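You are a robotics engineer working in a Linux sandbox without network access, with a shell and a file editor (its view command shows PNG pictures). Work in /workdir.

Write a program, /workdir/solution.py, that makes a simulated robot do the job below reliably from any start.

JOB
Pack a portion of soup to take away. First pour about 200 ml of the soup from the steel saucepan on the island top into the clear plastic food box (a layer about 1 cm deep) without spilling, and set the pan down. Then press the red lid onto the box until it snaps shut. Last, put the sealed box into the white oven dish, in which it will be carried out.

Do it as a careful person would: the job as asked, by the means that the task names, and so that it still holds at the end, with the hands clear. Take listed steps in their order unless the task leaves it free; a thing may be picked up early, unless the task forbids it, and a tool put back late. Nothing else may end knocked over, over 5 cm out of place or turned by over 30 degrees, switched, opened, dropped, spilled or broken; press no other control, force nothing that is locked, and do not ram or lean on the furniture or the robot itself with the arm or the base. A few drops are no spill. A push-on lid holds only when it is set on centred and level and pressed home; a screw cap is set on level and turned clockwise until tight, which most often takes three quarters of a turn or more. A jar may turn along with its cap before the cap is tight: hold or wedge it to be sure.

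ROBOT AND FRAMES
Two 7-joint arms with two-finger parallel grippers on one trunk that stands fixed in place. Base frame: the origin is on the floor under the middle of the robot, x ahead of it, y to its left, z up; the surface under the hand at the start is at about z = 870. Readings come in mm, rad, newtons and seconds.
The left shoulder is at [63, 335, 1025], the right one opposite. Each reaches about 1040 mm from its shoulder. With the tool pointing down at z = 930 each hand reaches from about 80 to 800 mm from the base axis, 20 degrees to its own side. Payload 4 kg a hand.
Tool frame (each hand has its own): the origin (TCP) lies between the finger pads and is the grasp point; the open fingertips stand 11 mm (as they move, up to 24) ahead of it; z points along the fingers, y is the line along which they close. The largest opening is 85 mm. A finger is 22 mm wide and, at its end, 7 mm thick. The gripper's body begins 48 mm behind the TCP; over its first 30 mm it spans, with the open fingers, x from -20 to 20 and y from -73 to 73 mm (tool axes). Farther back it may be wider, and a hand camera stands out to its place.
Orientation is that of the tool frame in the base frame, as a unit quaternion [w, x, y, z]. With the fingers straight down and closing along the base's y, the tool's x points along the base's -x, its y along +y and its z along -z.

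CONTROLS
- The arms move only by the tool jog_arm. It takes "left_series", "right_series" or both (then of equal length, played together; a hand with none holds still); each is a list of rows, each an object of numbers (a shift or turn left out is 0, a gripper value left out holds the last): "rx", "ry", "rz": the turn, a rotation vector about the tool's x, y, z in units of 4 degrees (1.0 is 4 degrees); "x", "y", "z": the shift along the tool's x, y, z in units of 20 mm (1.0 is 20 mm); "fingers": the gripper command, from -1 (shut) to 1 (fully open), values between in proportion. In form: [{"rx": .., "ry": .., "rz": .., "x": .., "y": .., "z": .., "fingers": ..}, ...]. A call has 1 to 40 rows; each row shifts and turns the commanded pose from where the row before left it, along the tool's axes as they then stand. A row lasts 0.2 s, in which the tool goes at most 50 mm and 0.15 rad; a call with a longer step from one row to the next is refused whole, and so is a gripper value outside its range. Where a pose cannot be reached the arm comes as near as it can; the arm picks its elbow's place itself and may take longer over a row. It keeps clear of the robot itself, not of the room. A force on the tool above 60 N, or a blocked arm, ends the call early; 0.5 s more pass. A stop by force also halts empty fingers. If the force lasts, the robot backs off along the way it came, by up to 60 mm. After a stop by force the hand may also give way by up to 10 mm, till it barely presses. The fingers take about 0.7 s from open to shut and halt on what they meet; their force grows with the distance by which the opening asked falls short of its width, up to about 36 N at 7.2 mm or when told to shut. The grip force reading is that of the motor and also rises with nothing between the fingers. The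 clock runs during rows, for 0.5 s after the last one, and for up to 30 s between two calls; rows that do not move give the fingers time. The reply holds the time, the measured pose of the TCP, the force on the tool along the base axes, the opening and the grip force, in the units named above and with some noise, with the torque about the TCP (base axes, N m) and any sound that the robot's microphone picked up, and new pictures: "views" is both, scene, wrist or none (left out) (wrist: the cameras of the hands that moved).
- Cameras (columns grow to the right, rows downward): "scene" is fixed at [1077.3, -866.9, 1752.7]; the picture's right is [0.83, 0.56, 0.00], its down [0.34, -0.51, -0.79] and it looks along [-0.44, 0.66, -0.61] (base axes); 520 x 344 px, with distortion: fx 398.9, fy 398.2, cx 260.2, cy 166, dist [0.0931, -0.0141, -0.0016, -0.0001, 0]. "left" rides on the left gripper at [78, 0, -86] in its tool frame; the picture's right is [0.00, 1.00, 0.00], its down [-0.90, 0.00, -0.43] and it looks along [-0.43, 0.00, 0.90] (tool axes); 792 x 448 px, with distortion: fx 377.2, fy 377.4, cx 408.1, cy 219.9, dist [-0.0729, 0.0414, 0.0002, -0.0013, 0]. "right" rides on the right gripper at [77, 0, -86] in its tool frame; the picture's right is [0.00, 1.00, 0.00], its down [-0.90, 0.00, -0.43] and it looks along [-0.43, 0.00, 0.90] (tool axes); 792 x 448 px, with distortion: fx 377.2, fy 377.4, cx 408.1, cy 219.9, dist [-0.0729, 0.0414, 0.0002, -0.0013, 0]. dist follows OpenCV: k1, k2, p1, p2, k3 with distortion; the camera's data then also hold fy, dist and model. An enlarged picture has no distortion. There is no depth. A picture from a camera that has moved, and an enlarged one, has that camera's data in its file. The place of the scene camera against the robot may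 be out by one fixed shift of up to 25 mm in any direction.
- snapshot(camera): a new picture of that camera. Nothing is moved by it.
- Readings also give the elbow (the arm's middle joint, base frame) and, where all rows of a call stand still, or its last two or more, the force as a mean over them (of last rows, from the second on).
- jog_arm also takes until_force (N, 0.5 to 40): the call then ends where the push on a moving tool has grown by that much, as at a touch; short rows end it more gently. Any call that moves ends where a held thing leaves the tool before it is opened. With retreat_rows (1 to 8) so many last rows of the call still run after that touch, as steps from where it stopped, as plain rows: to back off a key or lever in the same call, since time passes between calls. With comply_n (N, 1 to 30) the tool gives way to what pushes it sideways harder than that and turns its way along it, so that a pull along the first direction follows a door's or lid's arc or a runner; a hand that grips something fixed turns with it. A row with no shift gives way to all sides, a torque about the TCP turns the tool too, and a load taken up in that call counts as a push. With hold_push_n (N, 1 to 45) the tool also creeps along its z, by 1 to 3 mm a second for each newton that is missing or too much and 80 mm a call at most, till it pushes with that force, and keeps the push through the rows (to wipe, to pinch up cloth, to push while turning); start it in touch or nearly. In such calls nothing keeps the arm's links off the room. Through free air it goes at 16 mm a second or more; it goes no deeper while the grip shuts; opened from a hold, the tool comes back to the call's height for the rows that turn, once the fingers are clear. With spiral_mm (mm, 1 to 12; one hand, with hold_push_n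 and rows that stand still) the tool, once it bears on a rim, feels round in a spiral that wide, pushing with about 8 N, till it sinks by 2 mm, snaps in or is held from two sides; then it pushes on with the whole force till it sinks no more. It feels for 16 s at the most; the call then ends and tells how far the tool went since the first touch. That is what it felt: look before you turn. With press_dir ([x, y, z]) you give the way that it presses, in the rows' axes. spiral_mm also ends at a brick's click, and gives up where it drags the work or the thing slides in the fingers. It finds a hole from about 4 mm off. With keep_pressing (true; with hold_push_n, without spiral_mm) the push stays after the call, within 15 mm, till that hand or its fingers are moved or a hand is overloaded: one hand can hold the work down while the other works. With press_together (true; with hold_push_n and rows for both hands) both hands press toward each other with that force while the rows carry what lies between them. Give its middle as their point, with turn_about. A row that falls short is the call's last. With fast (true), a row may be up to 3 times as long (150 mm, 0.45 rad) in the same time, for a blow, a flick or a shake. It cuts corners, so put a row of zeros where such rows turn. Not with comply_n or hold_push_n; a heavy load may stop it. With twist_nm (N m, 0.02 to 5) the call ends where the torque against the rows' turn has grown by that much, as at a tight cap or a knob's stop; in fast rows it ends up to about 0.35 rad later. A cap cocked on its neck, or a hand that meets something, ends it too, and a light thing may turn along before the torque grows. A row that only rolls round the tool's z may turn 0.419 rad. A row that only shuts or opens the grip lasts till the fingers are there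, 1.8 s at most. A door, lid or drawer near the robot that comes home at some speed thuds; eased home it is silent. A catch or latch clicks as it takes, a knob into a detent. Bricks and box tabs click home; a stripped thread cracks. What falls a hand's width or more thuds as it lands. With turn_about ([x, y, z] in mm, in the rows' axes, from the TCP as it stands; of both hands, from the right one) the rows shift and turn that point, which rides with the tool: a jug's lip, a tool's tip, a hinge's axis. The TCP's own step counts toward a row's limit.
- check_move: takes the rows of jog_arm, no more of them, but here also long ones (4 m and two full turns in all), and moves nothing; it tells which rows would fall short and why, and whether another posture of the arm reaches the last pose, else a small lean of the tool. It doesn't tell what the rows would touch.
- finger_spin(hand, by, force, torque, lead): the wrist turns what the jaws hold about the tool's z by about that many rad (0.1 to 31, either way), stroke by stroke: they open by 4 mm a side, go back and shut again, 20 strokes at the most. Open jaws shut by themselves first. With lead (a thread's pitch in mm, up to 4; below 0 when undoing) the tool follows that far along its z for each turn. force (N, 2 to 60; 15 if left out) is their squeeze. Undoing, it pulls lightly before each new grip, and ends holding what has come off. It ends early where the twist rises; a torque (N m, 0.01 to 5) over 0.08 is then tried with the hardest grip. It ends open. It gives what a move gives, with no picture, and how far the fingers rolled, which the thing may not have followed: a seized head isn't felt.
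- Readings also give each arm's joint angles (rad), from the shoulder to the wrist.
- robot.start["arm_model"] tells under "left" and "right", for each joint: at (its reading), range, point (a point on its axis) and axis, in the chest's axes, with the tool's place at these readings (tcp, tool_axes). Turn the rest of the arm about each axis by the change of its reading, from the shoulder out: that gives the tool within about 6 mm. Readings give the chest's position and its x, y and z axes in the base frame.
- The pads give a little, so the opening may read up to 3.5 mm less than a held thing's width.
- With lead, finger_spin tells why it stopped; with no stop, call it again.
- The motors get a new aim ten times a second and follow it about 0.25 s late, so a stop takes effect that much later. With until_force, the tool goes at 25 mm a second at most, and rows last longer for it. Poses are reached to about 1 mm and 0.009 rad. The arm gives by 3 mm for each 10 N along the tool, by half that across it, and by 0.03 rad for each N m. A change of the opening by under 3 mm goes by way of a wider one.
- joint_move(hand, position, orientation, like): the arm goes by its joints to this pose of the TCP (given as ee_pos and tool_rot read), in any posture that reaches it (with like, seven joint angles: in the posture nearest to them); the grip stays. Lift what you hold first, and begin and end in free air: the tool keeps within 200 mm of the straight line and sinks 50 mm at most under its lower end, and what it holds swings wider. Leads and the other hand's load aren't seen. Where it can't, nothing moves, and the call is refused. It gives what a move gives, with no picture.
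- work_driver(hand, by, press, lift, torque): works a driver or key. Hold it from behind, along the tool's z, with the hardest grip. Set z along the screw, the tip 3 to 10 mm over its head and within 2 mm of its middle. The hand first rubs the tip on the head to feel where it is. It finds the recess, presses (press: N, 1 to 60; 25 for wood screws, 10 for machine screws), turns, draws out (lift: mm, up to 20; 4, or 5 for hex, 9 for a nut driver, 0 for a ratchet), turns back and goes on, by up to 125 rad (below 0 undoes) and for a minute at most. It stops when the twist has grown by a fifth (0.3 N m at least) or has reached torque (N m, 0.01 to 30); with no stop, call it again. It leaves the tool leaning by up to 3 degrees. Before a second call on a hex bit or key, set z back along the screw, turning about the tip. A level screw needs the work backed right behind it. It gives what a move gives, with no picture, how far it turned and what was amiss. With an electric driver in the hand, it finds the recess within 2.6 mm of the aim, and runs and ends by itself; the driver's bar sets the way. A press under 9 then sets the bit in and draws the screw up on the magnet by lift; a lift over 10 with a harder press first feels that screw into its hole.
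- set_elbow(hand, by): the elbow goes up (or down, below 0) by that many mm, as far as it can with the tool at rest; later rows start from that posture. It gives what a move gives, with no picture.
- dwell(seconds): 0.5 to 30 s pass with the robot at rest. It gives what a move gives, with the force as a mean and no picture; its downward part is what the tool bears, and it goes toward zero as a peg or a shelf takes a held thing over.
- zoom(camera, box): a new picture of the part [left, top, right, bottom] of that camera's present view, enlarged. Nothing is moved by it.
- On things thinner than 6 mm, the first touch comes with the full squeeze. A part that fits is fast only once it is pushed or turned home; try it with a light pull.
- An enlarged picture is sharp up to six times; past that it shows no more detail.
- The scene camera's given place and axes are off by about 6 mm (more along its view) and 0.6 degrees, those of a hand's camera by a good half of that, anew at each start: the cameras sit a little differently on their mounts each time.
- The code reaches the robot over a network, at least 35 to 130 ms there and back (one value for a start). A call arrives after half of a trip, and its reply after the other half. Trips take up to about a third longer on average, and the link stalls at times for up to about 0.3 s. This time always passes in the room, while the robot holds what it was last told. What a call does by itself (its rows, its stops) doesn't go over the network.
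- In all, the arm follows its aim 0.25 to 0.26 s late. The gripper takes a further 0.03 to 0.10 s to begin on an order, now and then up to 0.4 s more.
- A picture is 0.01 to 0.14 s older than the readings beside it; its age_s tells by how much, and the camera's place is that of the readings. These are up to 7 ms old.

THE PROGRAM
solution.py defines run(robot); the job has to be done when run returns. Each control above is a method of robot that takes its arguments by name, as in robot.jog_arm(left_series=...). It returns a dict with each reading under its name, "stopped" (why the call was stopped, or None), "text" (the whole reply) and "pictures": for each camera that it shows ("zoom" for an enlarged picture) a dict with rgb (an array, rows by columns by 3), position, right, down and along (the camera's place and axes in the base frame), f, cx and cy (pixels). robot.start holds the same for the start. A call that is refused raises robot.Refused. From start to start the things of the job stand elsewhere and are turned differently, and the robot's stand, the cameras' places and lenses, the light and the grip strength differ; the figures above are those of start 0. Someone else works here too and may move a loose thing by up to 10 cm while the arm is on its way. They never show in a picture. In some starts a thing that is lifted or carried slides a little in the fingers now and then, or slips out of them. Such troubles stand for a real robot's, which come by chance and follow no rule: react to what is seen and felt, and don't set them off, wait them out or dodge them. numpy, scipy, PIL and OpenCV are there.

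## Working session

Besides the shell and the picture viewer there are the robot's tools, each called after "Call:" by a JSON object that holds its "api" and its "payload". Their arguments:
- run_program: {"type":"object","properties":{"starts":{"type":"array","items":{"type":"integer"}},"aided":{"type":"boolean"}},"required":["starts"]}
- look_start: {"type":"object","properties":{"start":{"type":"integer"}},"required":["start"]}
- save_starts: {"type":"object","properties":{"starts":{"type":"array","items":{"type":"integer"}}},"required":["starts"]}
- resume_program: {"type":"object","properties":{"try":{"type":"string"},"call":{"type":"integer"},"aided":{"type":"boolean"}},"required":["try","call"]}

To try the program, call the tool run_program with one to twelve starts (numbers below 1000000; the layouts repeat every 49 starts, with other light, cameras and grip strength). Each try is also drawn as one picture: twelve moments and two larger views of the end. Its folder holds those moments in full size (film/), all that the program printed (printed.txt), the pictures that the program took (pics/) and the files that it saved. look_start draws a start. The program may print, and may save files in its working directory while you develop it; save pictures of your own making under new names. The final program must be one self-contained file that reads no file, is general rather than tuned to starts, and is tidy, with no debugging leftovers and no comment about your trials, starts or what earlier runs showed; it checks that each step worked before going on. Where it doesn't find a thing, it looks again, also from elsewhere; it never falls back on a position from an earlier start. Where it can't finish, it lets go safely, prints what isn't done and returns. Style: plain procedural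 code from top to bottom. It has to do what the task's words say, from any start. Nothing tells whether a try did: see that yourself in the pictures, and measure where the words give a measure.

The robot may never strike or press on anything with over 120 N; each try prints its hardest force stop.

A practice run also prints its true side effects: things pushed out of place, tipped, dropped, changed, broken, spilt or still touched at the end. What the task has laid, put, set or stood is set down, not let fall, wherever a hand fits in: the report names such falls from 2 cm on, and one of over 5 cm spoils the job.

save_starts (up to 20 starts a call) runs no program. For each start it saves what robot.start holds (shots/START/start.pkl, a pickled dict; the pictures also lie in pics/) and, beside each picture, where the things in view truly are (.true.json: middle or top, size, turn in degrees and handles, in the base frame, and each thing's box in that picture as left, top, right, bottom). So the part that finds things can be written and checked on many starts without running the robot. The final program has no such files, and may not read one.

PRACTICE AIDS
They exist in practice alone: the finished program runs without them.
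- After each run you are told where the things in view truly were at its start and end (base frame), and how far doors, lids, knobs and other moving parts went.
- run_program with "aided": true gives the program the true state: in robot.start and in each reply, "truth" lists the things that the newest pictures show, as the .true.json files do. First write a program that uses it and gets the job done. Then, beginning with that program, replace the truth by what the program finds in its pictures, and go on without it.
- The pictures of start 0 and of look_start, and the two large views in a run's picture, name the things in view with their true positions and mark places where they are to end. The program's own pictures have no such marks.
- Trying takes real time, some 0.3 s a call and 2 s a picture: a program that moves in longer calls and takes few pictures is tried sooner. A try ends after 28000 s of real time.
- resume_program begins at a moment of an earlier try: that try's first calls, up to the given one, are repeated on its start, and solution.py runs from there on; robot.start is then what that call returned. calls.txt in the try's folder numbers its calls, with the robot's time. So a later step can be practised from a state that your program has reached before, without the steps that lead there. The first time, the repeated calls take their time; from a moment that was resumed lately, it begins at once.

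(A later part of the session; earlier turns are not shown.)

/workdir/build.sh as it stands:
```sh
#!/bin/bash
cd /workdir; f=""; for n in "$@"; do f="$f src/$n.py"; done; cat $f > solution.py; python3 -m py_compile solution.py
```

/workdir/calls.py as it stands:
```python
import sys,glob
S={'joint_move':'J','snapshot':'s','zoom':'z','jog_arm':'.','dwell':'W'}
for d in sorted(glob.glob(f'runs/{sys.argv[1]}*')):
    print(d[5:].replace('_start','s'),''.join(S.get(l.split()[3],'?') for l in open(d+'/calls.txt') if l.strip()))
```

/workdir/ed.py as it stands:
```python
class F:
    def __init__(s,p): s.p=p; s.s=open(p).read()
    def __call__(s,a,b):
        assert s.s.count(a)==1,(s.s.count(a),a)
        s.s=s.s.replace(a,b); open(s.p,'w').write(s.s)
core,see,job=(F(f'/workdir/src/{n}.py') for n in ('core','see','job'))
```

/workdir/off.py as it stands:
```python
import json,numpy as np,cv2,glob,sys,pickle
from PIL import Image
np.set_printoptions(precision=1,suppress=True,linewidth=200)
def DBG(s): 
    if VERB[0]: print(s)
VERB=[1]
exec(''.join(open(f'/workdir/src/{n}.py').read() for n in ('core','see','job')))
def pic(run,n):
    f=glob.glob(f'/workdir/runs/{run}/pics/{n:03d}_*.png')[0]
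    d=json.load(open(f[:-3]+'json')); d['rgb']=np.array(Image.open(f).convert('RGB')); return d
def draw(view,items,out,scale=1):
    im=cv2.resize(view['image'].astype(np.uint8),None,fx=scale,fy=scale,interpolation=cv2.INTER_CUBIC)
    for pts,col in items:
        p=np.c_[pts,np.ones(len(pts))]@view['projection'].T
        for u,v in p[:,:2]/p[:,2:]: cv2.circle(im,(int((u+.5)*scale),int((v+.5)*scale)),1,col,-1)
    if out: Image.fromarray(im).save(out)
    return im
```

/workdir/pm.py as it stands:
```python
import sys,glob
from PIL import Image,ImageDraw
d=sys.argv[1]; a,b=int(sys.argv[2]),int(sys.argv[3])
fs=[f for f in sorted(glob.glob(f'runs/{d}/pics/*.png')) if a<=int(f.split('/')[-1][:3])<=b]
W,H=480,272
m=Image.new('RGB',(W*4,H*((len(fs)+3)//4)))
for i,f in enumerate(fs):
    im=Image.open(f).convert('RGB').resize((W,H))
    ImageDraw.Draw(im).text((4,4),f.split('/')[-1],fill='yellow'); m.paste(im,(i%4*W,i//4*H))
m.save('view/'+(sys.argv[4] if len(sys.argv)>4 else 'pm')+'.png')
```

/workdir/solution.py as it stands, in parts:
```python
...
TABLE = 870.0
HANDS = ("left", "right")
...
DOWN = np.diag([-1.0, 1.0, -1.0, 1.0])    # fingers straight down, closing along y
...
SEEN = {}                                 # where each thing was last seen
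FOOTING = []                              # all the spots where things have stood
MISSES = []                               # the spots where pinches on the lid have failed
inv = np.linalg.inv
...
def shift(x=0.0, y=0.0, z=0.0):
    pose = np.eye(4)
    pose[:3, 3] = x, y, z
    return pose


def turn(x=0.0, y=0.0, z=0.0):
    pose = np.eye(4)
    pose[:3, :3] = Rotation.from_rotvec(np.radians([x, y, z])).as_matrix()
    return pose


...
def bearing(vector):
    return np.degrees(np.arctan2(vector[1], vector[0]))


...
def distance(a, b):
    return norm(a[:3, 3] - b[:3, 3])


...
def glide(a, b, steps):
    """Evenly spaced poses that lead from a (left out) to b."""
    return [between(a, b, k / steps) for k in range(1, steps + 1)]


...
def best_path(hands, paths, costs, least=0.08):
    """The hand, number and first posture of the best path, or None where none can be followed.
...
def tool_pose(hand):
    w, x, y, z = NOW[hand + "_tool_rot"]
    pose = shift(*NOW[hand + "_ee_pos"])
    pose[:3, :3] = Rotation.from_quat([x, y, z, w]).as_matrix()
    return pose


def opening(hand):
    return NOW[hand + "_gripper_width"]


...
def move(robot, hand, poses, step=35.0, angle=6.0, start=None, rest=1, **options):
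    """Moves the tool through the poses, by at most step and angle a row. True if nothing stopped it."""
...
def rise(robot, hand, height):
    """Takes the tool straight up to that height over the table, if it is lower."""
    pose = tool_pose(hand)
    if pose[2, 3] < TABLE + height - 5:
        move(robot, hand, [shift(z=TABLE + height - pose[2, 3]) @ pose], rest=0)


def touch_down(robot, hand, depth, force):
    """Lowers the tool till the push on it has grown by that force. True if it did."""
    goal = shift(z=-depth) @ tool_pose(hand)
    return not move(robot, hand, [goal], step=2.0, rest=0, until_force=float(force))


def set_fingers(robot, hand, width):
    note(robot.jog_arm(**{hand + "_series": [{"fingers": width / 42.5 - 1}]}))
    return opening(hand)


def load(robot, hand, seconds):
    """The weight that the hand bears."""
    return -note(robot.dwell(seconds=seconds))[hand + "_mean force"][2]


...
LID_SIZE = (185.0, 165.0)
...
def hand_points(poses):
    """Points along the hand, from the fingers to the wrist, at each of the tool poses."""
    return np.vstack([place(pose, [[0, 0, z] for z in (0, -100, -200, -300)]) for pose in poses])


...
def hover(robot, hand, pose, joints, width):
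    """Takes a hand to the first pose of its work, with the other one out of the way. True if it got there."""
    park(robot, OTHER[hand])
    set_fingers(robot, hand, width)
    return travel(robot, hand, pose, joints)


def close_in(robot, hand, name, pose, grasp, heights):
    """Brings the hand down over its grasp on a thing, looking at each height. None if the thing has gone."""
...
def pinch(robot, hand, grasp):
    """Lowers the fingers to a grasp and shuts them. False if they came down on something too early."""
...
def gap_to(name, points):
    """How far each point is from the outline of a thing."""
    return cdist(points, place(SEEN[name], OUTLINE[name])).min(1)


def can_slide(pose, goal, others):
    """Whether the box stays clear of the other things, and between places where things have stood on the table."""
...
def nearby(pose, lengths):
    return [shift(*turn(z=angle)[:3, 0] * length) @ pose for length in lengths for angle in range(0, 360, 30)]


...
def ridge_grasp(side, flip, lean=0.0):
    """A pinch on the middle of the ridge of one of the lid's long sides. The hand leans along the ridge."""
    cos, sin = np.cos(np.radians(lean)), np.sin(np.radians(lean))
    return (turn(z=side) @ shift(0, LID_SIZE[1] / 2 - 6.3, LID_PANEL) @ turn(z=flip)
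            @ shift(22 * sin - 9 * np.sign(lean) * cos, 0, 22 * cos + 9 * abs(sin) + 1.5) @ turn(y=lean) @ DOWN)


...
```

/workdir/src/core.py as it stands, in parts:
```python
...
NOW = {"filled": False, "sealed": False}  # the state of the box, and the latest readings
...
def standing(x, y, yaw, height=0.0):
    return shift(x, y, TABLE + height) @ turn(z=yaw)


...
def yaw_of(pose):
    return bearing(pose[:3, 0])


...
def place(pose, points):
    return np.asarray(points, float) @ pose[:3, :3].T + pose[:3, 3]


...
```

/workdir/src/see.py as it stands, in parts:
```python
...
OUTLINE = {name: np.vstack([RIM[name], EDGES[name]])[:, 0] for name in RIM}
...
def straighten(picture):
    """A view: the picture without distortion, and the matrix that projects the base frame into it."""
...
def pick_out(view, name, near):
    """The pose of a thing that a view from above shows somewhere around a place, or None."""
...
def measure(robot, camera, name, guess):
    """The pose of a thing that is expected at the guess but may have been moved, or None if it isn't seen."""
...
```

```bash
cd /workdir; python3 calls.py 060; ls runs/060_start300/pics/*.png | sed 's/.*\///' | tr '\n' ' '; python3 pm.py 060_start300 85 165 a
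```

```text
060s300 JJs.JsJs.JsJ.J.s........JsJ.JszJ.J.s.s.......z.zW...........W..W....Js.Js.Js.J.s.s........Js.Js.J.s.s......Js.Js.Js.J.s.s......Js.Js.J.s.s......Js.Js.J.s.s......Js.Js.J.s.s......Js.Js.J.s.s......Js.Js.J.s.s......Js.Js.J.s.s......Js.Js.J.s.s......Js.Js.J.s.s......Js.Js.J.s.s.....J
060s304 JJs.JsJs.JsJ.J.s.......JsJ.JszJ.J.s.s.......z.zW............W..W....Js.Js.Js.J.s.s........Js.Js.J.s.s.....Jz.z......J.J........JsJs.Js.Js.J.s.......Js.Js.J.s.s....s........Js.JsJ
060s308 JJs.JsJs.Js.J.s.......Js.Jsz.J.s.s.......z.zW...........W..W....Js.JsJ.JsJ.J.s.s.....Jz.z......J.J.........JsJs.Js.J.s......J.JsJ.Js.J.s.s....s.........Js.JsJ
060s312 JJs.JsJ.JsJs.Jsz.J.s.s.......z..zW..........W...W....Js.JsJ.JsJ.J.s.s.....Jz.z.....J.J........JsJs.JsJ.J.s.......JsJ.Js.J.s.s....s.........Js.JsJ
060s316 JJs.JsJs.JsJs.JsJs.JsJ.J.s.......Js.Jsz.J.s.s.......z.zW............W..W....J.JsJ.Js.J.s.s.....Jz.z.....J.J.........JsJ.JsJ.J.s.......JsJ.Js.J.s.s....s.........Js.JsJ
060s320 JJs.JsJs.Js.J.s.......JsJ.JszJ.J.s.s.......z.zW..........W..W....Js.JsJ.JsJ.J.s.s.....Jz.z.....J.J.........JsJs.Js.J.s.s....s.........Js.JsJ
060s324 JJs.JsJs.JsJ.J.s.......JsJ.JszJ.J.s.s.......z.zW..........W..W....Js.Js.Js.J.s.s.....Jz.z.....J.J........JsJs.Js.J.s.s....s.........Js.JsJ
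060s328 JJs.JsJs.JsJ.JsJs.JsJs.Js.J.s....J.JsJ.Js.JsJ.J.s.......JsJ.JszJ.J.s.s.......z..zW.............W...W....J.Js.Js.J.s.s.......Js.Js.JsJ.J.s.s.....Jz.z.....J.J........Js.Js.J.s.......Js.JsJ.J.s.s....s........J.Js.JsJ
060s332 JJs.JsJs.JsJ.J.s........JsJ.Jsz.J.s.s.......z..zW............W...W....Js.Js.Js.J.s.s.....Jz.z......J.J.........JsJs.Js.J.s.......Js.Js.J.s.s....s.........Js.JsJ
060s336 JJs.JsJs.JszJ.J.s.s.......z.z...Js.Jsz.J.s.s..........Js.Jsz.J.s.s.......z..zW...........W...W....Js.JsJ.JsJ.J.s.s.....Jz.z......J.J.......J.JsJs.Js.J.s......J.JsJ.Js.J.s.s....s.........Js.JsJ
060s340 JJs.JsJs.Jsz.J.s.s.......z.zW..........W..W....Js.JsJ.Js.J.s.s.......J.JsJs.Js.J.s.s......Jz.z......J.J.......JsJs.Js.J.s.......Js.JsJ.J.s.s....s.........J.Js.JsJ
060s344 JJs.JsJs.Js.Js.J.s.......Js.Jsz.J.s.s.......z.zW.............W..W....Js.JsJ.Js.J.s.s.....Jz.z......J.J........JsJs.JsJ.Js.J.s.......Js.JsJ.J.s.s....s.......J.Js.JsJ
000_left.png 000_right.png 000_scene.png 005_scene.png 008_right.png 011_scene.png 015_left.png 021_right.png 036_right.png 041_left.png 042_zoom.png 049_right.png 051_right.png 062_zoom.png 065_zoom.png 094_scene.png 097_left.png 100_left.png 105_left.png 107_left.png 118_left.png 122_left.png 126_left.png 128_left.png 137_left.png 141_left.png 144_left.png 148_left.png 150_left.png 159_left.png 163_left.png 167_left.png 169_left.png 178_left.png 181_left.png 186_left.png 188_left.png 197_left.png 200_left.png 204_left.png 206_left.png 215_left.png 218_left.png 223_left.png 225_left.png 234_left.png 237_left.png 241_left.png 243_left.png 252_left.png 255_left.png 259_left.png 261_left.png 270_left.png 273_left.png 277_left.png 279_left.png 288_left.png 291_left.png 295_left.png 298_left.png 306_left.png 309_left.png 314_left.png 316_left.png 
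```

View /workdir/view/a.png

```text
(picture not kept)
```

View /workdir/runs/060_start300/film.png

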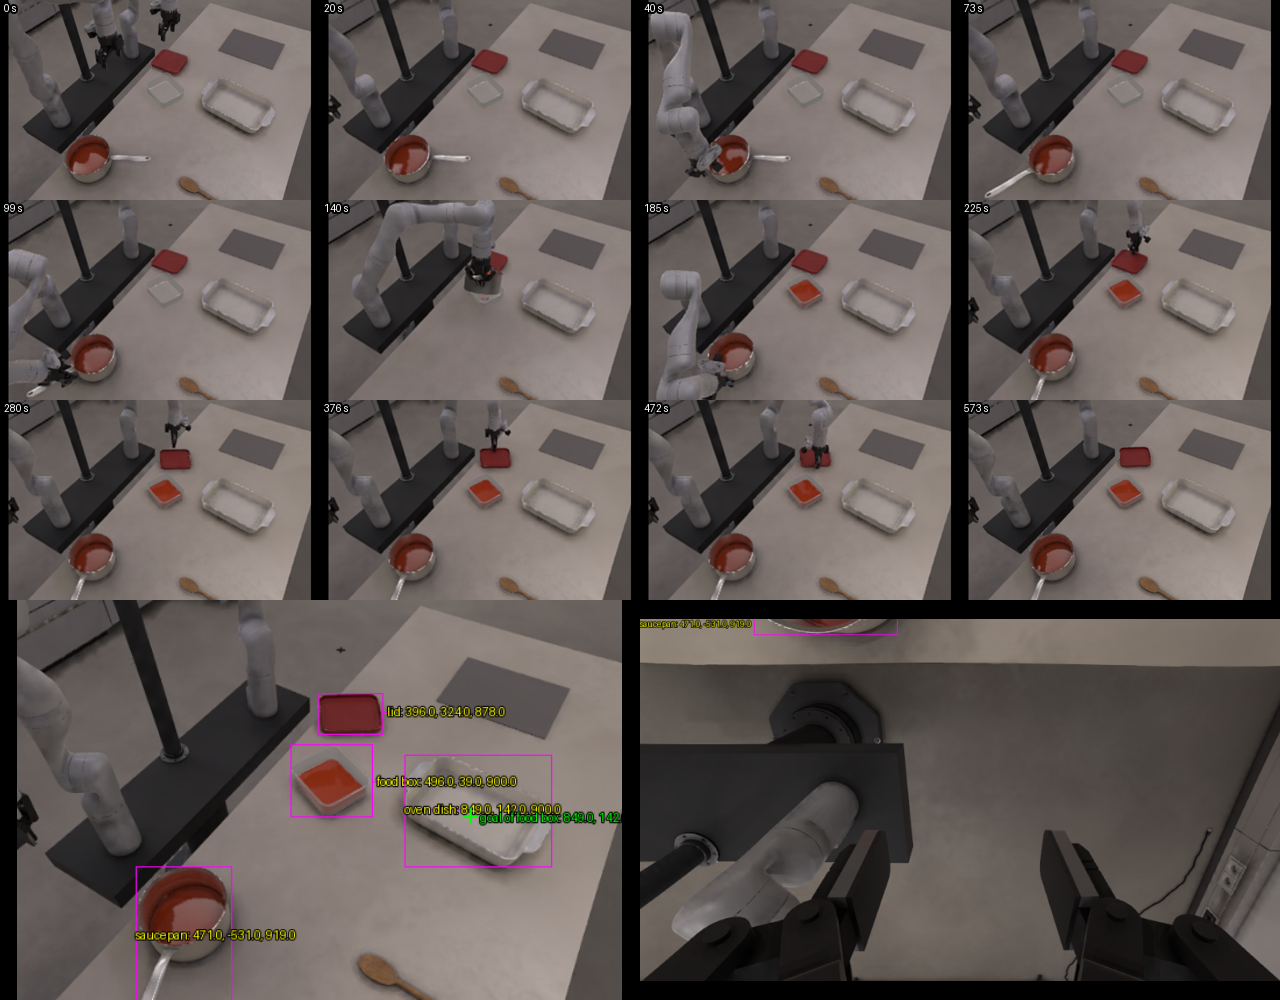

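```bash
cd /workdir; export MALLOC_TRIM_THRESHOLD_=1000000000 MALLOC_MMAP_THRESHOLD_=1000000000 OMP_NUM_THREADS=1 OPENBLAS_NUM_THREADS=1
sed -n 94,142p runs/060_start300/calls.txt | tr '\n' ';'; echo; ls runs/060_start300 runs/060_start300/film
cat > v24.py <<'E'
exec(open('off.py').read()); VERB[0]=0
NOW['filled']=True
R='060_start300'
ims=[]
def show(n,p):
    v=straighten(pic(R,n)); print(n,p[:3,3],round(yaw_of(p)),'z axis',p[:3,2]*100,'mid sides',place(p,[[0,82,0],[0,-82,0]]).ravel()); ims.append(draw(v,[(place(p,OUTLINE['lid']),(0,255,0))],None))
p=pick_out(straighten(pic(R,122)),'lid',standing(430,150,0)); show(122,p)
for n in (126,128):
    look=lambda *a: straighten(pic(R,n))
    p=measure(None,'left','lid',p); show(n,p)
p=pick_out(straighten(pic(R,141)),'lid',standing(400,320,0)); show(141,p)
for n in (148,150):
    look=lambda *a: straighten(pic(R,n))
    p=measure(None,'left','lid',p); show(n,p)
Image.fromarray(np.vstack([np.hstack([ims[0],ims[2]]),np.hstack([ims[3],ims[5]])])).save('view/a.png')
E
python3 v24.py
```

```text
94 239.7 s joint_move;95 239.8 s snapshot;96 242.3 s jog_arm;97 244.5 s joint_move;98 245.6 s jog_arm;99 245.6 s snapshot;100 247.3 s jog_arm;101 247.4 s snapshot;102 250.1 s jog_arm;103 254.7 s jog_arm;104 256.2 s jog_arm;105 257.4 s jog_arm;106 259.0 s jog_arm;107 260.3 s jog_arm;108 262.5 s joint_move;109 262.6 s snapshot;110 264.5 s jog_arm;111 265.7 s joint_move;112 265.8 s snapshot;113 267.6 s jog_arm;114 269.8 s joint_move;115 269.9 s snapshot;116 271.8 s jog_arm;117 274.2 s joint_move;118 275.2 s jog_arm;119 275.3 s snapshot;120 276.9 s jog_arm;121 277.0 s snapshot;122 279.6 s jog_arm;123 284.6 s jog_arm;124 286.0 s jog_arm;125 287.3 s jog_arm;126 288.9 s jog_arm;127 290.2 s jog_arm;128 292.9 s joint_move;129 293.0 s snapshot;130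 294.8 s jog_arm;131 297.0 s joint_move;132 297.1 s snapshot;133 299.5 s jog_arm;134 302.1 s joint_move;135 303.2 s jog_arm;136 303.3 s snapshot;137 304.9 s jog_arm;138 304.9 s snapshot;139 307.6 s jog_arm;140 312.4 s jog_arm;141 313.6 s jog_arm;142 314.8 s jog_arm;
runs/060_start300:
calls.txt
film
film.png
pics
printed.txt
solution.py

runs/060_start300/film:
00_0s.png
01_20s.png
02_40s.png
03_73s.png
04_99s.png
05_140s.png
06_185s.png
07_225s.png
08_280s.png
09_376s.png
10_472s.png
11_573s.png
122 [441.9 181.  904.6] 177 z axis [-3.1 38.6 92.2] mid sides [435.9 105.5 936.  447.9 256.5 873.2]
126 [442.  180.5 904.5] 177 z axis [-0.1 39.9 91.7] mid sides [436.7 105.5 937.1 447.3 255.5 871.8]
128 [439.6 179.8 905.1] 177 z axis [-6.3 38.8 92. ] mid sides [433.4 104.3 936.5 445.8 255.3 873.6]
141 [404.9 311.6 875. ] 32 z axis [ -0.7  -1.6 100. ] mid sides [360.9 380.8 875.8 449.  242.4 874.2]
148 [402.  307.1 875.1] 32 z axis [ 3.2 -2.6 99.9] mid sides [358.2 376.4 878.3 445.8 237.9 871.8]
150 [403.7 307.7 875. ] 33 z axis [  0.2  -1.8 100. ] mid sides [359.  376.4 876.3 448.5 239.  873.7]
```

View /workdir/view/a.png

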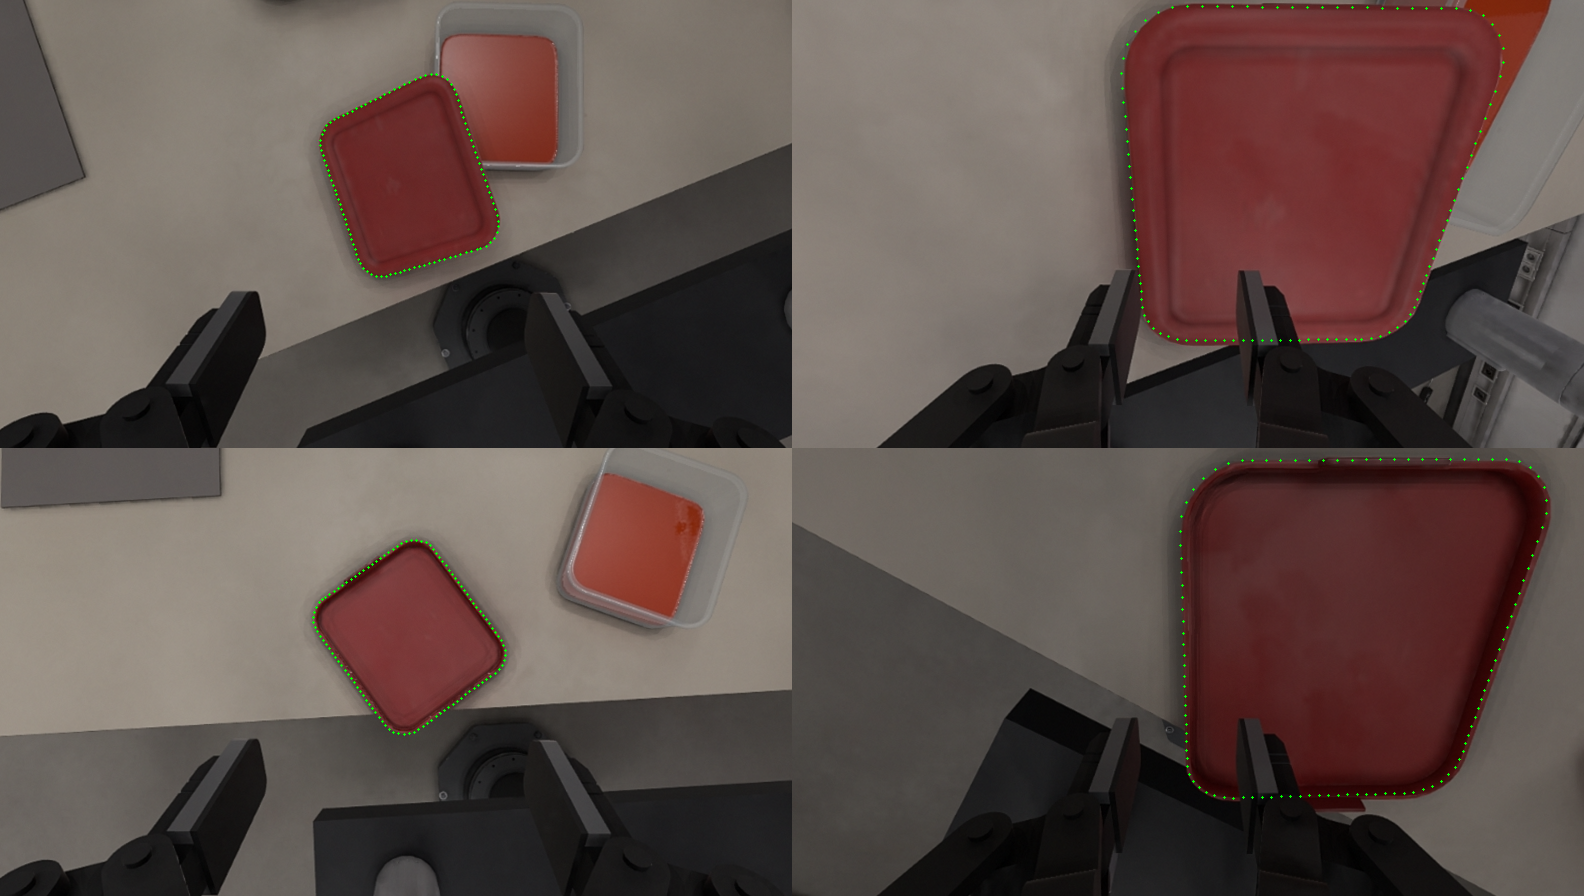

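```bash
cd /workdir; export MALLOC_TRIM_THRESHOLD_=1000000000 MALLOC_MMAP_THRESHOLD_=1000000000 OMP_NUM_THREADS=1 OPENBLAS_NUM_THREADS=1
python3 - <<'E'
from ed import *
job('''def seal_box(robot):
    for _ in range(12):
        lid = find(robot, "lid")
''','''def way_over(lid, goal, side, sense):
    """The tool's poses that turn a lid over: above its skirt, at it, rolling half round, over the goal and drawn back."""
    pinched, leaning = lid @ shift(12, side * (LID_SIZE[1] / 2 - 2)), turn(y=55) @ DOWN
    rolls = [pinched @ shift(z=220) @ leaning @ turn(z=sense * roll) for roll in (0, 60, 120, 180)]
    ends = [goal @ shift(back, -side * LID_SIZE[1] / 2, height) @ turn(y=10) @ leaning @ turn(z=180)
            for back, height in ((-50, 220), (-50, 130), (100, 100))]
    return [pinched @ shift(z=height) @ leaning for height in (160, 28)] + rolls + ends


def turn_lid_over(robot, lid):
    """Rights a lid that lies on its back. It is stood aslant on its edge and sinks as the fingers draw away beneath it."""
    lid, others = standing(*lid[:2, 3], yaw_of(lid)), ("box", "pan", "dish")
    find(robot, "dish")
    goals = [goal for goal in nearby(lid, (60, 120, 180)) if can_slide(goal, goal, others)][:4]
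    paths = [way_over(lid @ turn(z=end), goal @ turn(z=end + twist), side, sense) for goal in goals
             for end in (0, 180) for twist in (0, 45, -45) for side in (1, -1) for sense in (1, -1)]
    paths = [path for path in paths if all(gap_to(name, hand_points(path[2:])).min() > 100 for name in others)]
    found = best_path(HANDS, paths, [distance(path[5], path[6]) / 1000 for path in paths]) if paths else None
    DBG(f"turn over: {len(goals)} goals {len(paths)} paths {found}")
    if found is None or not hover(robot, found[0], paths[found[1]][0], found[2], 40):
        return
    hand, path = found[0], paths[found[1]]
    if pinch(robot, hand, path[1]) and opening(hand) < 6 and move(robot, hand, path[2:-1], step=20):
        touch_down(robot, hand, 45, 1.5)
        DBG(f"stood at {tool_pose(hand)[2, 3] - TABLE:.0f} w {opening(hand)} goal {goals[0][:2, 3]} {robot.snapshot(camera='scene')['truth']}")
        set_fingers(robot, hand, 25)
        move(robot, hand, path[-1:], step=5, until_force=5.0)
    set_fingers(robot, hand, 40)
    rise(robot, hand, 200)


def seal_box(robot):
    for _ in range(12):
        lid = find(robot, "lid")
        if len(MISSES) > 1 and lid[2, 3] < TABLE + 20:
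            turn_lid_over(robot, lid)
            MISSES.clear()
            continue
''')
E
cat > src/inj3.py <<'E'
def _inject():
    global pour_soup,pack_box,seat_lid
    def pour_soup(robot):
        find(robot,'pan'); find(robot,'box'); lid=find(robot,'lid')
        r=np.random.default_rng(int(abs(robot.start['left_ee_pos'][0])*10+abs(robot.start['right_ee_pos'][1])*1000))
        opts=[];paths=[];costs=[]
        for side in (0,180):
          for flip in (0,180):
            g=ridge_grasp(side,flip,20); t=lid@g; b=bearing(-t[:3,2])
            for sense in (1,-1):
              for b2 in (120,150,180,210,240,90):
                spot=standing(lid[0,3]+90,lid[1,3]+90,b2); lat=np.sign((inv(standing(*t[:2,3],b))@lid)[1,3])
                e=spot@shift(-50,80*lat,230)@turn(y=95)@DOWN
                paths.append([shift(z=150)@t,t,shift(z=190)@t,*glide(shift(z=190)@t,e,3)]+[e@turn(z=sense*k) for k in (60,120,180)]+[shift(z=-80)@e@turn(z=180)]); opts.append(g); costs.append(r.uniform(0,1))
        f=best_path(['left'],paths,costs,0.0)
        if f is None: raise RuntimeError('harness: no path')
        hand,p,g=f[0],paths[f[1]],opts[f[1]]
        hover(robot,hand,p[0],f[2],34); lid=close_in(robot,hand,'lid',lid,g,(70,)); pinch(robot,hand,lid@g)
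        move(robot,hand,p[2:],step=25,angle=7); set_fingers(robot,hand,30); move(robot,hand,[tool_pose(hand)@shift(z=-80)]); rise(robot,hand,250)
        SEEN['lid']=standing(lid[0,3]+90,lid[1,3]+90,0,6); MISSES.extend([np.zeros(3)]*2)
    def seat_lid(robot,*a): raise RuntimeError('harness: lid pinched')
    def pack_box(robot): pass
_inject()
E
cat > v25.py <<'E'
exec(open('off.py').read())
import time
L=pickle.load(open('runs/059_start157/log020.pkl','rb')); NOW.update(L['now'])
SEEN.update(box=standing(496,39,-23),pan=standing(440,-454,112),dish=standing(849,142,-5))
FOOTING.extend([p[:2,3] for p in SEEN.values()]+[np.array([390,270.]),np.array([400,310.])])
find=lambda *a:None; hover=lambda *a:False
for xy in ((400,310),(650,300),(420,-190)):
  for yaw in (0,32,60,90,135):
    t=time.time(); print(xy,yaw,end=' '); turn_lid_over(None,standing(*xy,yaw))
print(time.time()-t)
E
python3 v25.py; ./build.sh core see job aid inj3; python3 -m py_compile solution.py
```

```text
(400, 310) 0 turn over: 1 goals 12 paths None
(400, 310) 32 turn over: 0 goals 0 paths None
(400, 310) 60 turn over: 0 goals 0 paths None
(400, 310) 90 turn over: 1 goals 10 paths ('left', 3, array([ 1.9, -1. ,  1.8,  1.6,  0. ,  1.3,  1.6]))
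(400, 310) 135 turn over: 0 goals 0 paths None
(650, 300) 0 turn over: 1 goals 16 paths ('left', 12, array([ 0.2,  0.3, -0.1,  2.1,  2. ,  0.3, -2.2]))
(650, 300) 32 turn over: 1 goals 18 paths ('left', 12, array([ 0.7,  0.5,  0.2,  1.6,  1.1,  0.8, -1.8]))
(650, 300) 60 turn over: 1 goals 16 paths ('right', 13, array([-2.1, -0.8, -2.7,  1.2,  1.9, -0.5, -2. ]))
(650, 300) 90 turn over: 1 goals 14 paths ('left', 5, array([-0.7,  0.8, -0.6,  1.3, -0.5,  1.4,  1.9]))
(650, 300) 135 turn over: 1 goals 14 paths ('left', 8, array([-0.5,  0.3, -0.2,  2. ,  1.8, -0.7, -1.1]))
(420, -190) 0 turn over: 4 goals 30 paths None
(420, -190) 32 turn over: 4 goals 34 paths None
(420, -190) 60 turn over: 3 goals 20 paths ('left', 13, array([ 0.4,  0.6, -0.2,  1.6, -0.9,  1.2,  2. ]))
(420, -190) 90 turn over: 4 goals 20 paths ('left', 1, array([ 0.4,  0.6, -0.2,  1.5, -1.1,  0.8,  1.8]))
(420, -190) 135 turn over: 3 goals 22 paths None
0.139937162399292
```

```bash
cd /workdir; export MALLOC_TRIM_THRESHOLD_=1000000000 MALLOC_MMAP_THRESHOLD_=1000000000 OMP_NUM_THREADS=1 OPENBLAS_NUM_THREADS=1
python3 - <<'E'
s=open('src/job.py').read()
a,b=s.index('def way_over'),s.index('    found = best_path(HANDS, paths, [distance(path[5]')
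s=s[:a]+'''def way_over(lid, goal, skirt, sense):
    """The tool's poses that turn a lid over by the skirt at that y: above it, at it, rolling, over the goal, drawn back."""
    leaning = turn(y=55) @ DOWN
    return ([lid @ shift(12, skirt, height) @ leaning @ turn(z=sense * roll)
             for height, roll in ((160, 0), (28, 0), (220, 0), (220, 60), (220, 120), (220, 180))]
            + [goal @ shift(back, -skirt, height) @ turn(y=10) @ leaning @ turn(z=180)
               for back, height in ((-50, 220), (-50, 130), (100, 100))])


def turn_lid_over(robot, lid):
    """Rights a lid that lies on its back. It is stood aslant on its edge and sinks as the fingers draw away beneath it."""
    lid, others = standing(*lid[:2, 3], yaw_of(lid)), ("box", "pan", "dish")
    find(robot, "dish")
    goals = [shift(ahead, aside) @ lid for ahead in (60, 150) for aside in (0, 110, -110)]
    goals = [goal for goal in goals if all(gap_to(name, place(goal, [[0, 0, 60]])) > 140 for name in others)]
    paths = [way_over(lid @ turn(z=end), goal @ turn(z=end + twist), side * (LID_SIZE[end % 180 == 0] / 2 - 2), sense)
             for goal in goals for end in (0, 90, 180, 270) for twist in (0, 45, -45) for side in (1, -1) for sense in (1, -1)]
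    paths = [path for path in paths if all(gap_to(name, hand_points(path)).min() > 90 for name in others)]
'''+s[b:]
open('src/job.py','w').write(s)
E
python3 v25.py; ./build.sh core see job aid inj3; python3 -m py_compile solution.py
```

```text
(400, 310) 0 turn over: 4 goals 146 paths ('left', 87, array([ 1.9, -1. ,  1.8,  1.6, -0. ,  1.3,  1.6]))
(400, 310) 32 turn over: 4 goals 146 paths ('left', 121, array([-0.8,  0.4, -0.1,  2. , -1. ,  1.3,  2.3]))
(400, 310) 60 turn over: 4 goals 122 paths ('left', 72, array([-0.4,  0.8, -0.2,  1.3,  2.6, -1.8, -0.8]))
(400, 310) 90 turn over: 4 goals 144 paths ('left', 79, array([ 1.9, -1. ,  1.8,  1.6,  0. ,  1.3,  1.6]))
(400, 310) 135 turn over: 4 goals 126 paths ('left', 41, array([-1.1,  0.2, -0.3,  2.2, -1.1,  1.1,  2.3]))
(650, 300) 0 turn over: 2 goals 26 paths ('left', 5, array([-0.8,  0.8, -0.6,  1.3, -0.5,  1.4,  2. ]))
(650, 300) 32 turn over: 2 goals 34 paths ('left', 23, array([-0.5,  0.8, -0.2,  1.2, -0.9,  1.2,  1.8]))
(650, 300) 60 turn over: 2 goals 32 paths ('left', 15, array([-0.6,  0.5, -0.3,  1.7, -1.2,  0.6,  1.9]))
(650, 300) 90 turn over: 2 goals 22 paths ('left', 3, array([-0.7,  0.8, -0.6,  1.3, -0.5,  1.4,  1.9]))
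(650, 300) 135 turn over: 2 goals 30 paths ('left', 3, array([-0.6,  0.6, -0.2,  1.5, -1. ,  0.9,  1.8]))
(420, -190) 0 turn over: 1 goals 10 paths None
(420, -190) 32 turn over: 1 goals 6 paths None
(420, -190) 60 turn over: 1 goals 4 paths ('left', 1, array([ 0.5,  1. ,  0. ,  0.8, -1. ,  1.5,  1.7]))
(420, -190) 90 turn over: 1 goals 6 paths None
(420, -190) 135 turn over: 1 goals 6 paths None
0.051146745681762695
```

Call:
{"api": "run_program", "payload": {"starts": [6,10,14,18,26,38], "aided": true}}

```text
start 6: the program ran to its end; ended at 131 s after 62 calls; force stops 0; side effects: none; picture: runs/061_start6/film.png
truly, at the start (base frame, mm): saucepan middle [505.0, -433.0, 919.0], turned 26.0 degrees; food box middle [496.0, 39.0, 900.0], turned -23.0 degrees; oven dish middle [849.0, 142.0, 900.0], turned -6.0 degrees; lid middle [390.0, 270.0, 883.0], turned 180.0 degrees
truly, at the end (base frame, mm): saucepan middle [505.0, -433.0, 919.0], turned 26.0 degrees; food box middle [496.0, 39.0, 900.0], turned -23.0 degrees; oven dish middle [849.0, 142.0, 900.0], turned -6.0 degrees; lid middle [391.0, 300.0, 883.0], turned -176.0 degrees
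Not done: sealing the box, putting the box into the dish (harness: lid pinched).
cpu 10.004334273

start 10: the program ran to its end; ended at 136 s after 64 calls; force stops 0; side effects: none; picture: runs/061_start10/film.png
truly, at the start (base frame, mm): saucepan middle [532.0, -401.0, 919.0], turned -54.0 degrees; food box middle [499.0, 44.0, 900.0], turned 79.0 degrees; oven dish middle [974.0, 101.0, 900.0], turned 6.0 degrees; lid middle [440.0, 270.0, 883.0], turned 180.0 degrees
truly, at the end (base frame, mm): saucepan middle [532.0, -401.0, 919.0], turned -54.0 degrees; food box middle [499.0, 44.0, 900.0], turned 79.0 degrees; oven dish middle [974.0, 101.0, 900.0], turned 6.0 degrees
Not done: sealing the box, putting the box into the dish (harness: lid pinched).
cpu 9.453801159

start 14: the program ran to its end; ended at 156 s after 79 calls; force stops 0; side effects: none; picture: runs/061_start14/film.png
truly, at the start (base frame, mm): saucepan middle [481.0, -392.0, 919.0], turned -36.0 degrees; food box middle [541.0, -50.0, 900.0], turned -114.0 degrees; oven dish middle [956.0, 104.0, 900.0], turned -131.0 degrees; lid middle [390.0, 270.0, 883.0], turned 180.0 degrees
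truly, at the end (base frame, mm): saucepan middle [481.0, -392.0, 919.0], turned -36.0 degrees; food box middle [541.0, -50.0, 900.0], turned -114.0 degrees; oven dish middle [956.0, 104.0, 900.0], turned -131.0 degrees; lid middle [462.0, 300.0, 952.0], turned 70.0 degrees
Not done: sealing the box, putting the box into the dish (the lid was not found).
cpu 10.432895590000001

start 18: the program ran to its end; ended at 189 s after 80 calls; force stops 0; side effects: none; picture: runs/061_start18/film.png
truly, at the start (base frame, mm): saucepan middle [502.0, -527.0, 919.0], turned 146.0 degrees; food box middle [342.0, -10.0, 900.0], turned -93.0 degrees; oven dish middle [752.0, -56.0, 900.0], turned -37.0 degrees; lid middle [340.0, 270.0, 883.0], turned 180.0 degrees
truly, at the end (base frame, mm): saucepan middle [502.0, -527.0, 919.0], turned 146.0 degrees; food box middle [342.0, -10.0, 900.0], turned -93.0 degrees; oven dish middle [752.0, -56.0, 900.0], turned -37.0 degrees
Not done: sealing the box, putting the box into the dish (harness: lid pinched).
cpu 12.548768274

start 26: the program ran to its end; ended at 183 s after 74 calls; force stops 0; side effects: none; picture: runs/061_start26/film.png
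truly, at the start (base frame, mm): saucepan middle [604.0, -289.0, 919.0], turned -5.0 degrees; food box middle [502.0, -2.0, 900.0], turned 159.0 degrees; oven dish middle [910.0, 286.0, 900.0], turned -124.0 degrees; lid middle [390.0, 270.0, 883.0], turned 180.0 degrees
truly, at the end (base frame, mm): saucepan middle [604.0, -289.0, 919.0], turned -5.0 degrees; food box middle [502.0, -2.0, 900.0], turned 159.0 degrees; oven dish middle [910.0, 286.0, 900.0], turned -124.0 degrees
Not done: sealing the box, putting the box into the dish (harness: lid pinched).
cpu 11.066785715

start 38: the program ran to its end; ended at 166 s after 74 calls; force stops 0; side effects: none; picture: runs/061_start38/film.png
truly, at the start (base frame, mm): saucepan middle [445.0, -297.0, 919.0], turned -90.0 degrees; food box middle [540.0, 100.0, 900.0], turned -51.0 degrees; oven dish middle [883.0, 255.0, 900.0], turned -147.0 degrees; lid middle [440.0, 320.0, 883.0], turned 180.0 degrees
truly, at the end (base frame, mm): saucepan middle [445.0, -297.0, 919.0], turned -90.0 degrees; food box middle [540.0, 100.0, 900.0], turned -51.0 degrees; oven dish middle [883.0, 255.0, 900.0], turned -147.0 degrees
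Not done: sealing the box, putting the box into the dish (harness: lid pinched).
cpu 10.669069169
```

```bash
cd /workdir; cat > v26.py <<'E'
import glob,re,pickle,sys,numpy as np
for d in sorted(glob.glob(f'runs/{sys.argv[1]}_start*')):
    print('==',d)
    for l in open(d+'/dbg.txt').read().split('\n'):
        m=re.search(r'found lid.*#(\d+)',l)
        if m:
            t=pickle.load(open(f'{d}/log{int(m[1]):03d}.pkl','rb'))['truth']['lid']; print('  ',l[:50],'TRUE',t['centre'],t['tilt'])
        elif 'stood' in l: print('  ',l[:l.index('[{')] if '[{' in l else l,re.findall(r"'name': 'lid'.*?'tilt': \d+",l))
        elif re.search('pinch|turn over|refused|HEARD',l): print('  ',l[:130])
E
python3 v26.py 061; python3 pm.py 061_start26 20 90 a
```

```text
== runs/061_start10
   31s found lid [438.  270.  877.1] 0 #6 err [-2.3 - TRUE [440.0, 270.0, 883.0] 4
   46s pinch at -3.3
   75s found lid [657.3 244.4 877.6] 13 #9 err [-1.9  TRUE [659.0, 244.0, 883.0] 3
   85s turn over: 2 goals 42 paths ('left', 29, array([-0.5,  1.1, -0.7,  0.8, -0.4,  1.4,  1.6]))
   99s pinch at 15.3
   108s found lid [657.1 244.4 877. ] 13 #12 err [-2. TRUE [659.0, 244.0, 883.0] 3
   126s pinch at -3.1
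   127s lid pinched True w 12.1 None
== runs/061_start14
   31s found lid [393.8 266.6 872.7] 0 #6 err [ 3.1 - TRUE [390.0, 270.0, 883.0] 4
   44s pinch at 1.8
== runs/061_start18
   37s found lid [343.9 267.4 879. ] -0 #7 err [ 3.6  TRUE [340.0, 270.0, 883.0] 4
   52s pinch at -4.5
   82s found lid [523.4 341.1 877. ] 21 #10 err [ 2.4 TRUE [520.0, 343.0, 878.0] 180
   92s turn over: 5 goals 224 paths ('left', 191, array([-0.9,  0.8, -0.6,  1.4, -0.6,  1.2,  1.9]))
   112s pinch at 0.2
   129s stood at 83 w 3.8 goal [583.4 341.1]  ["'name': 'lid', 'centre': [698.0, 383.0, 956.0], 'size': [185.0, 165.0, 17.0], 'yaw': 20.0, 'tilt': 60"]
   149s found lid [694.7 424.5 878.9] 28 #15 err [ 3. TRUE [691.0, 426.0, 884.0] 3
   179s pinch at -4.2
   180s lid pinched True w 12.0 None
== runs/061_start26
   36s found lid [391.5 268.7 874.6] 0 #6 err [ 1.  - TRUE [390.0, 270.0, 883.0] 4
   54s pinch at -0.4
   81s found lid [541.7 290.  874.2] 125 #9 err [-1.4 TRUE [541.0, 291.0, 878.0] 180
   90s turn over: 2 goals 64 paths ('left', 31, array([-0.5,  0.5, -0. ,  1.7, -1.1,  1.2,  2.1]))
   108s pinch at 0.4
   126s stood at 84 w 2.9 goal [601.7 290. ]  ["'name': 'lid', 'centre': [642.0, 340.0, 954.0], 'size': [185.0, 165.0, 17.0], 'yaw': -55.0, 'tilt': 60"]
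   144s found lid [627.5 376.6 874.8] 127 #14 err [-1 TRUE [626.0, 377.0, 883.0] 3
   168s pinch at 0.4
   170s lid pinched True w 11.8 None
== runs/061_start38
   31s found lid [439.6 317.8 876.6] -0 #6 err [-0.8  TRUE [440.0, 320.0, 883.0] 4
   46s pinch at -2.3
   74s found lid [512.2 320.2 876.1] 94 #9 err [-1.5  TRUE [514.0, 322.0, 878.0] 180
   83s turn over: 2 goals 38 paths ('left', 29, array([-0.8,  0.9, -0.8,  1.2, -0.3,  1.4,  1.8]))
   100s pinch at 0.5
   119s stood at 90 w 2.9 goal [572.2 430.2]  ["'name': 'lid', 'centre': [718.0, 382.0, 960.0], 'size': [185.0, 165.0, 17.0], 'yaw': 139.0, 'tilt': 60"]
   139s found lid [708.3 408.8 877.6] 140 #14 err [-1 TRUE [708.0, 412.0, 883.0] 3
   158s pinch at -3.8
   159s lid pinched True w 12.1 None
== runs/061_start6
   31s found lid [387.7 272.4 876.4] -0 #6 err [-2.7  TRUE [390.0, 270.0, 883.0] 4
   49s pinch at -2.9
   68s found lid [388.9 302.6 875.7] 5 #9 err [-3.5   TRUE [392.0, 301.0, 883.0] 4
   78s turn over: 4 goals 142 paths ('left', 85, array([-0.9,  0.6, -0.6,  1.6, -0.6,  1.4,  2.1]))
   94s pinch at 15.4
   103s found lid [388.4 302.5 877.2] 4 #12 err [-2.8 TRUE [391.0, 300.0, 883.0] 4
   123s pinch at -3.9
   124s lid pinched True w 11.9 None
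```

View /workdir/view/a.png

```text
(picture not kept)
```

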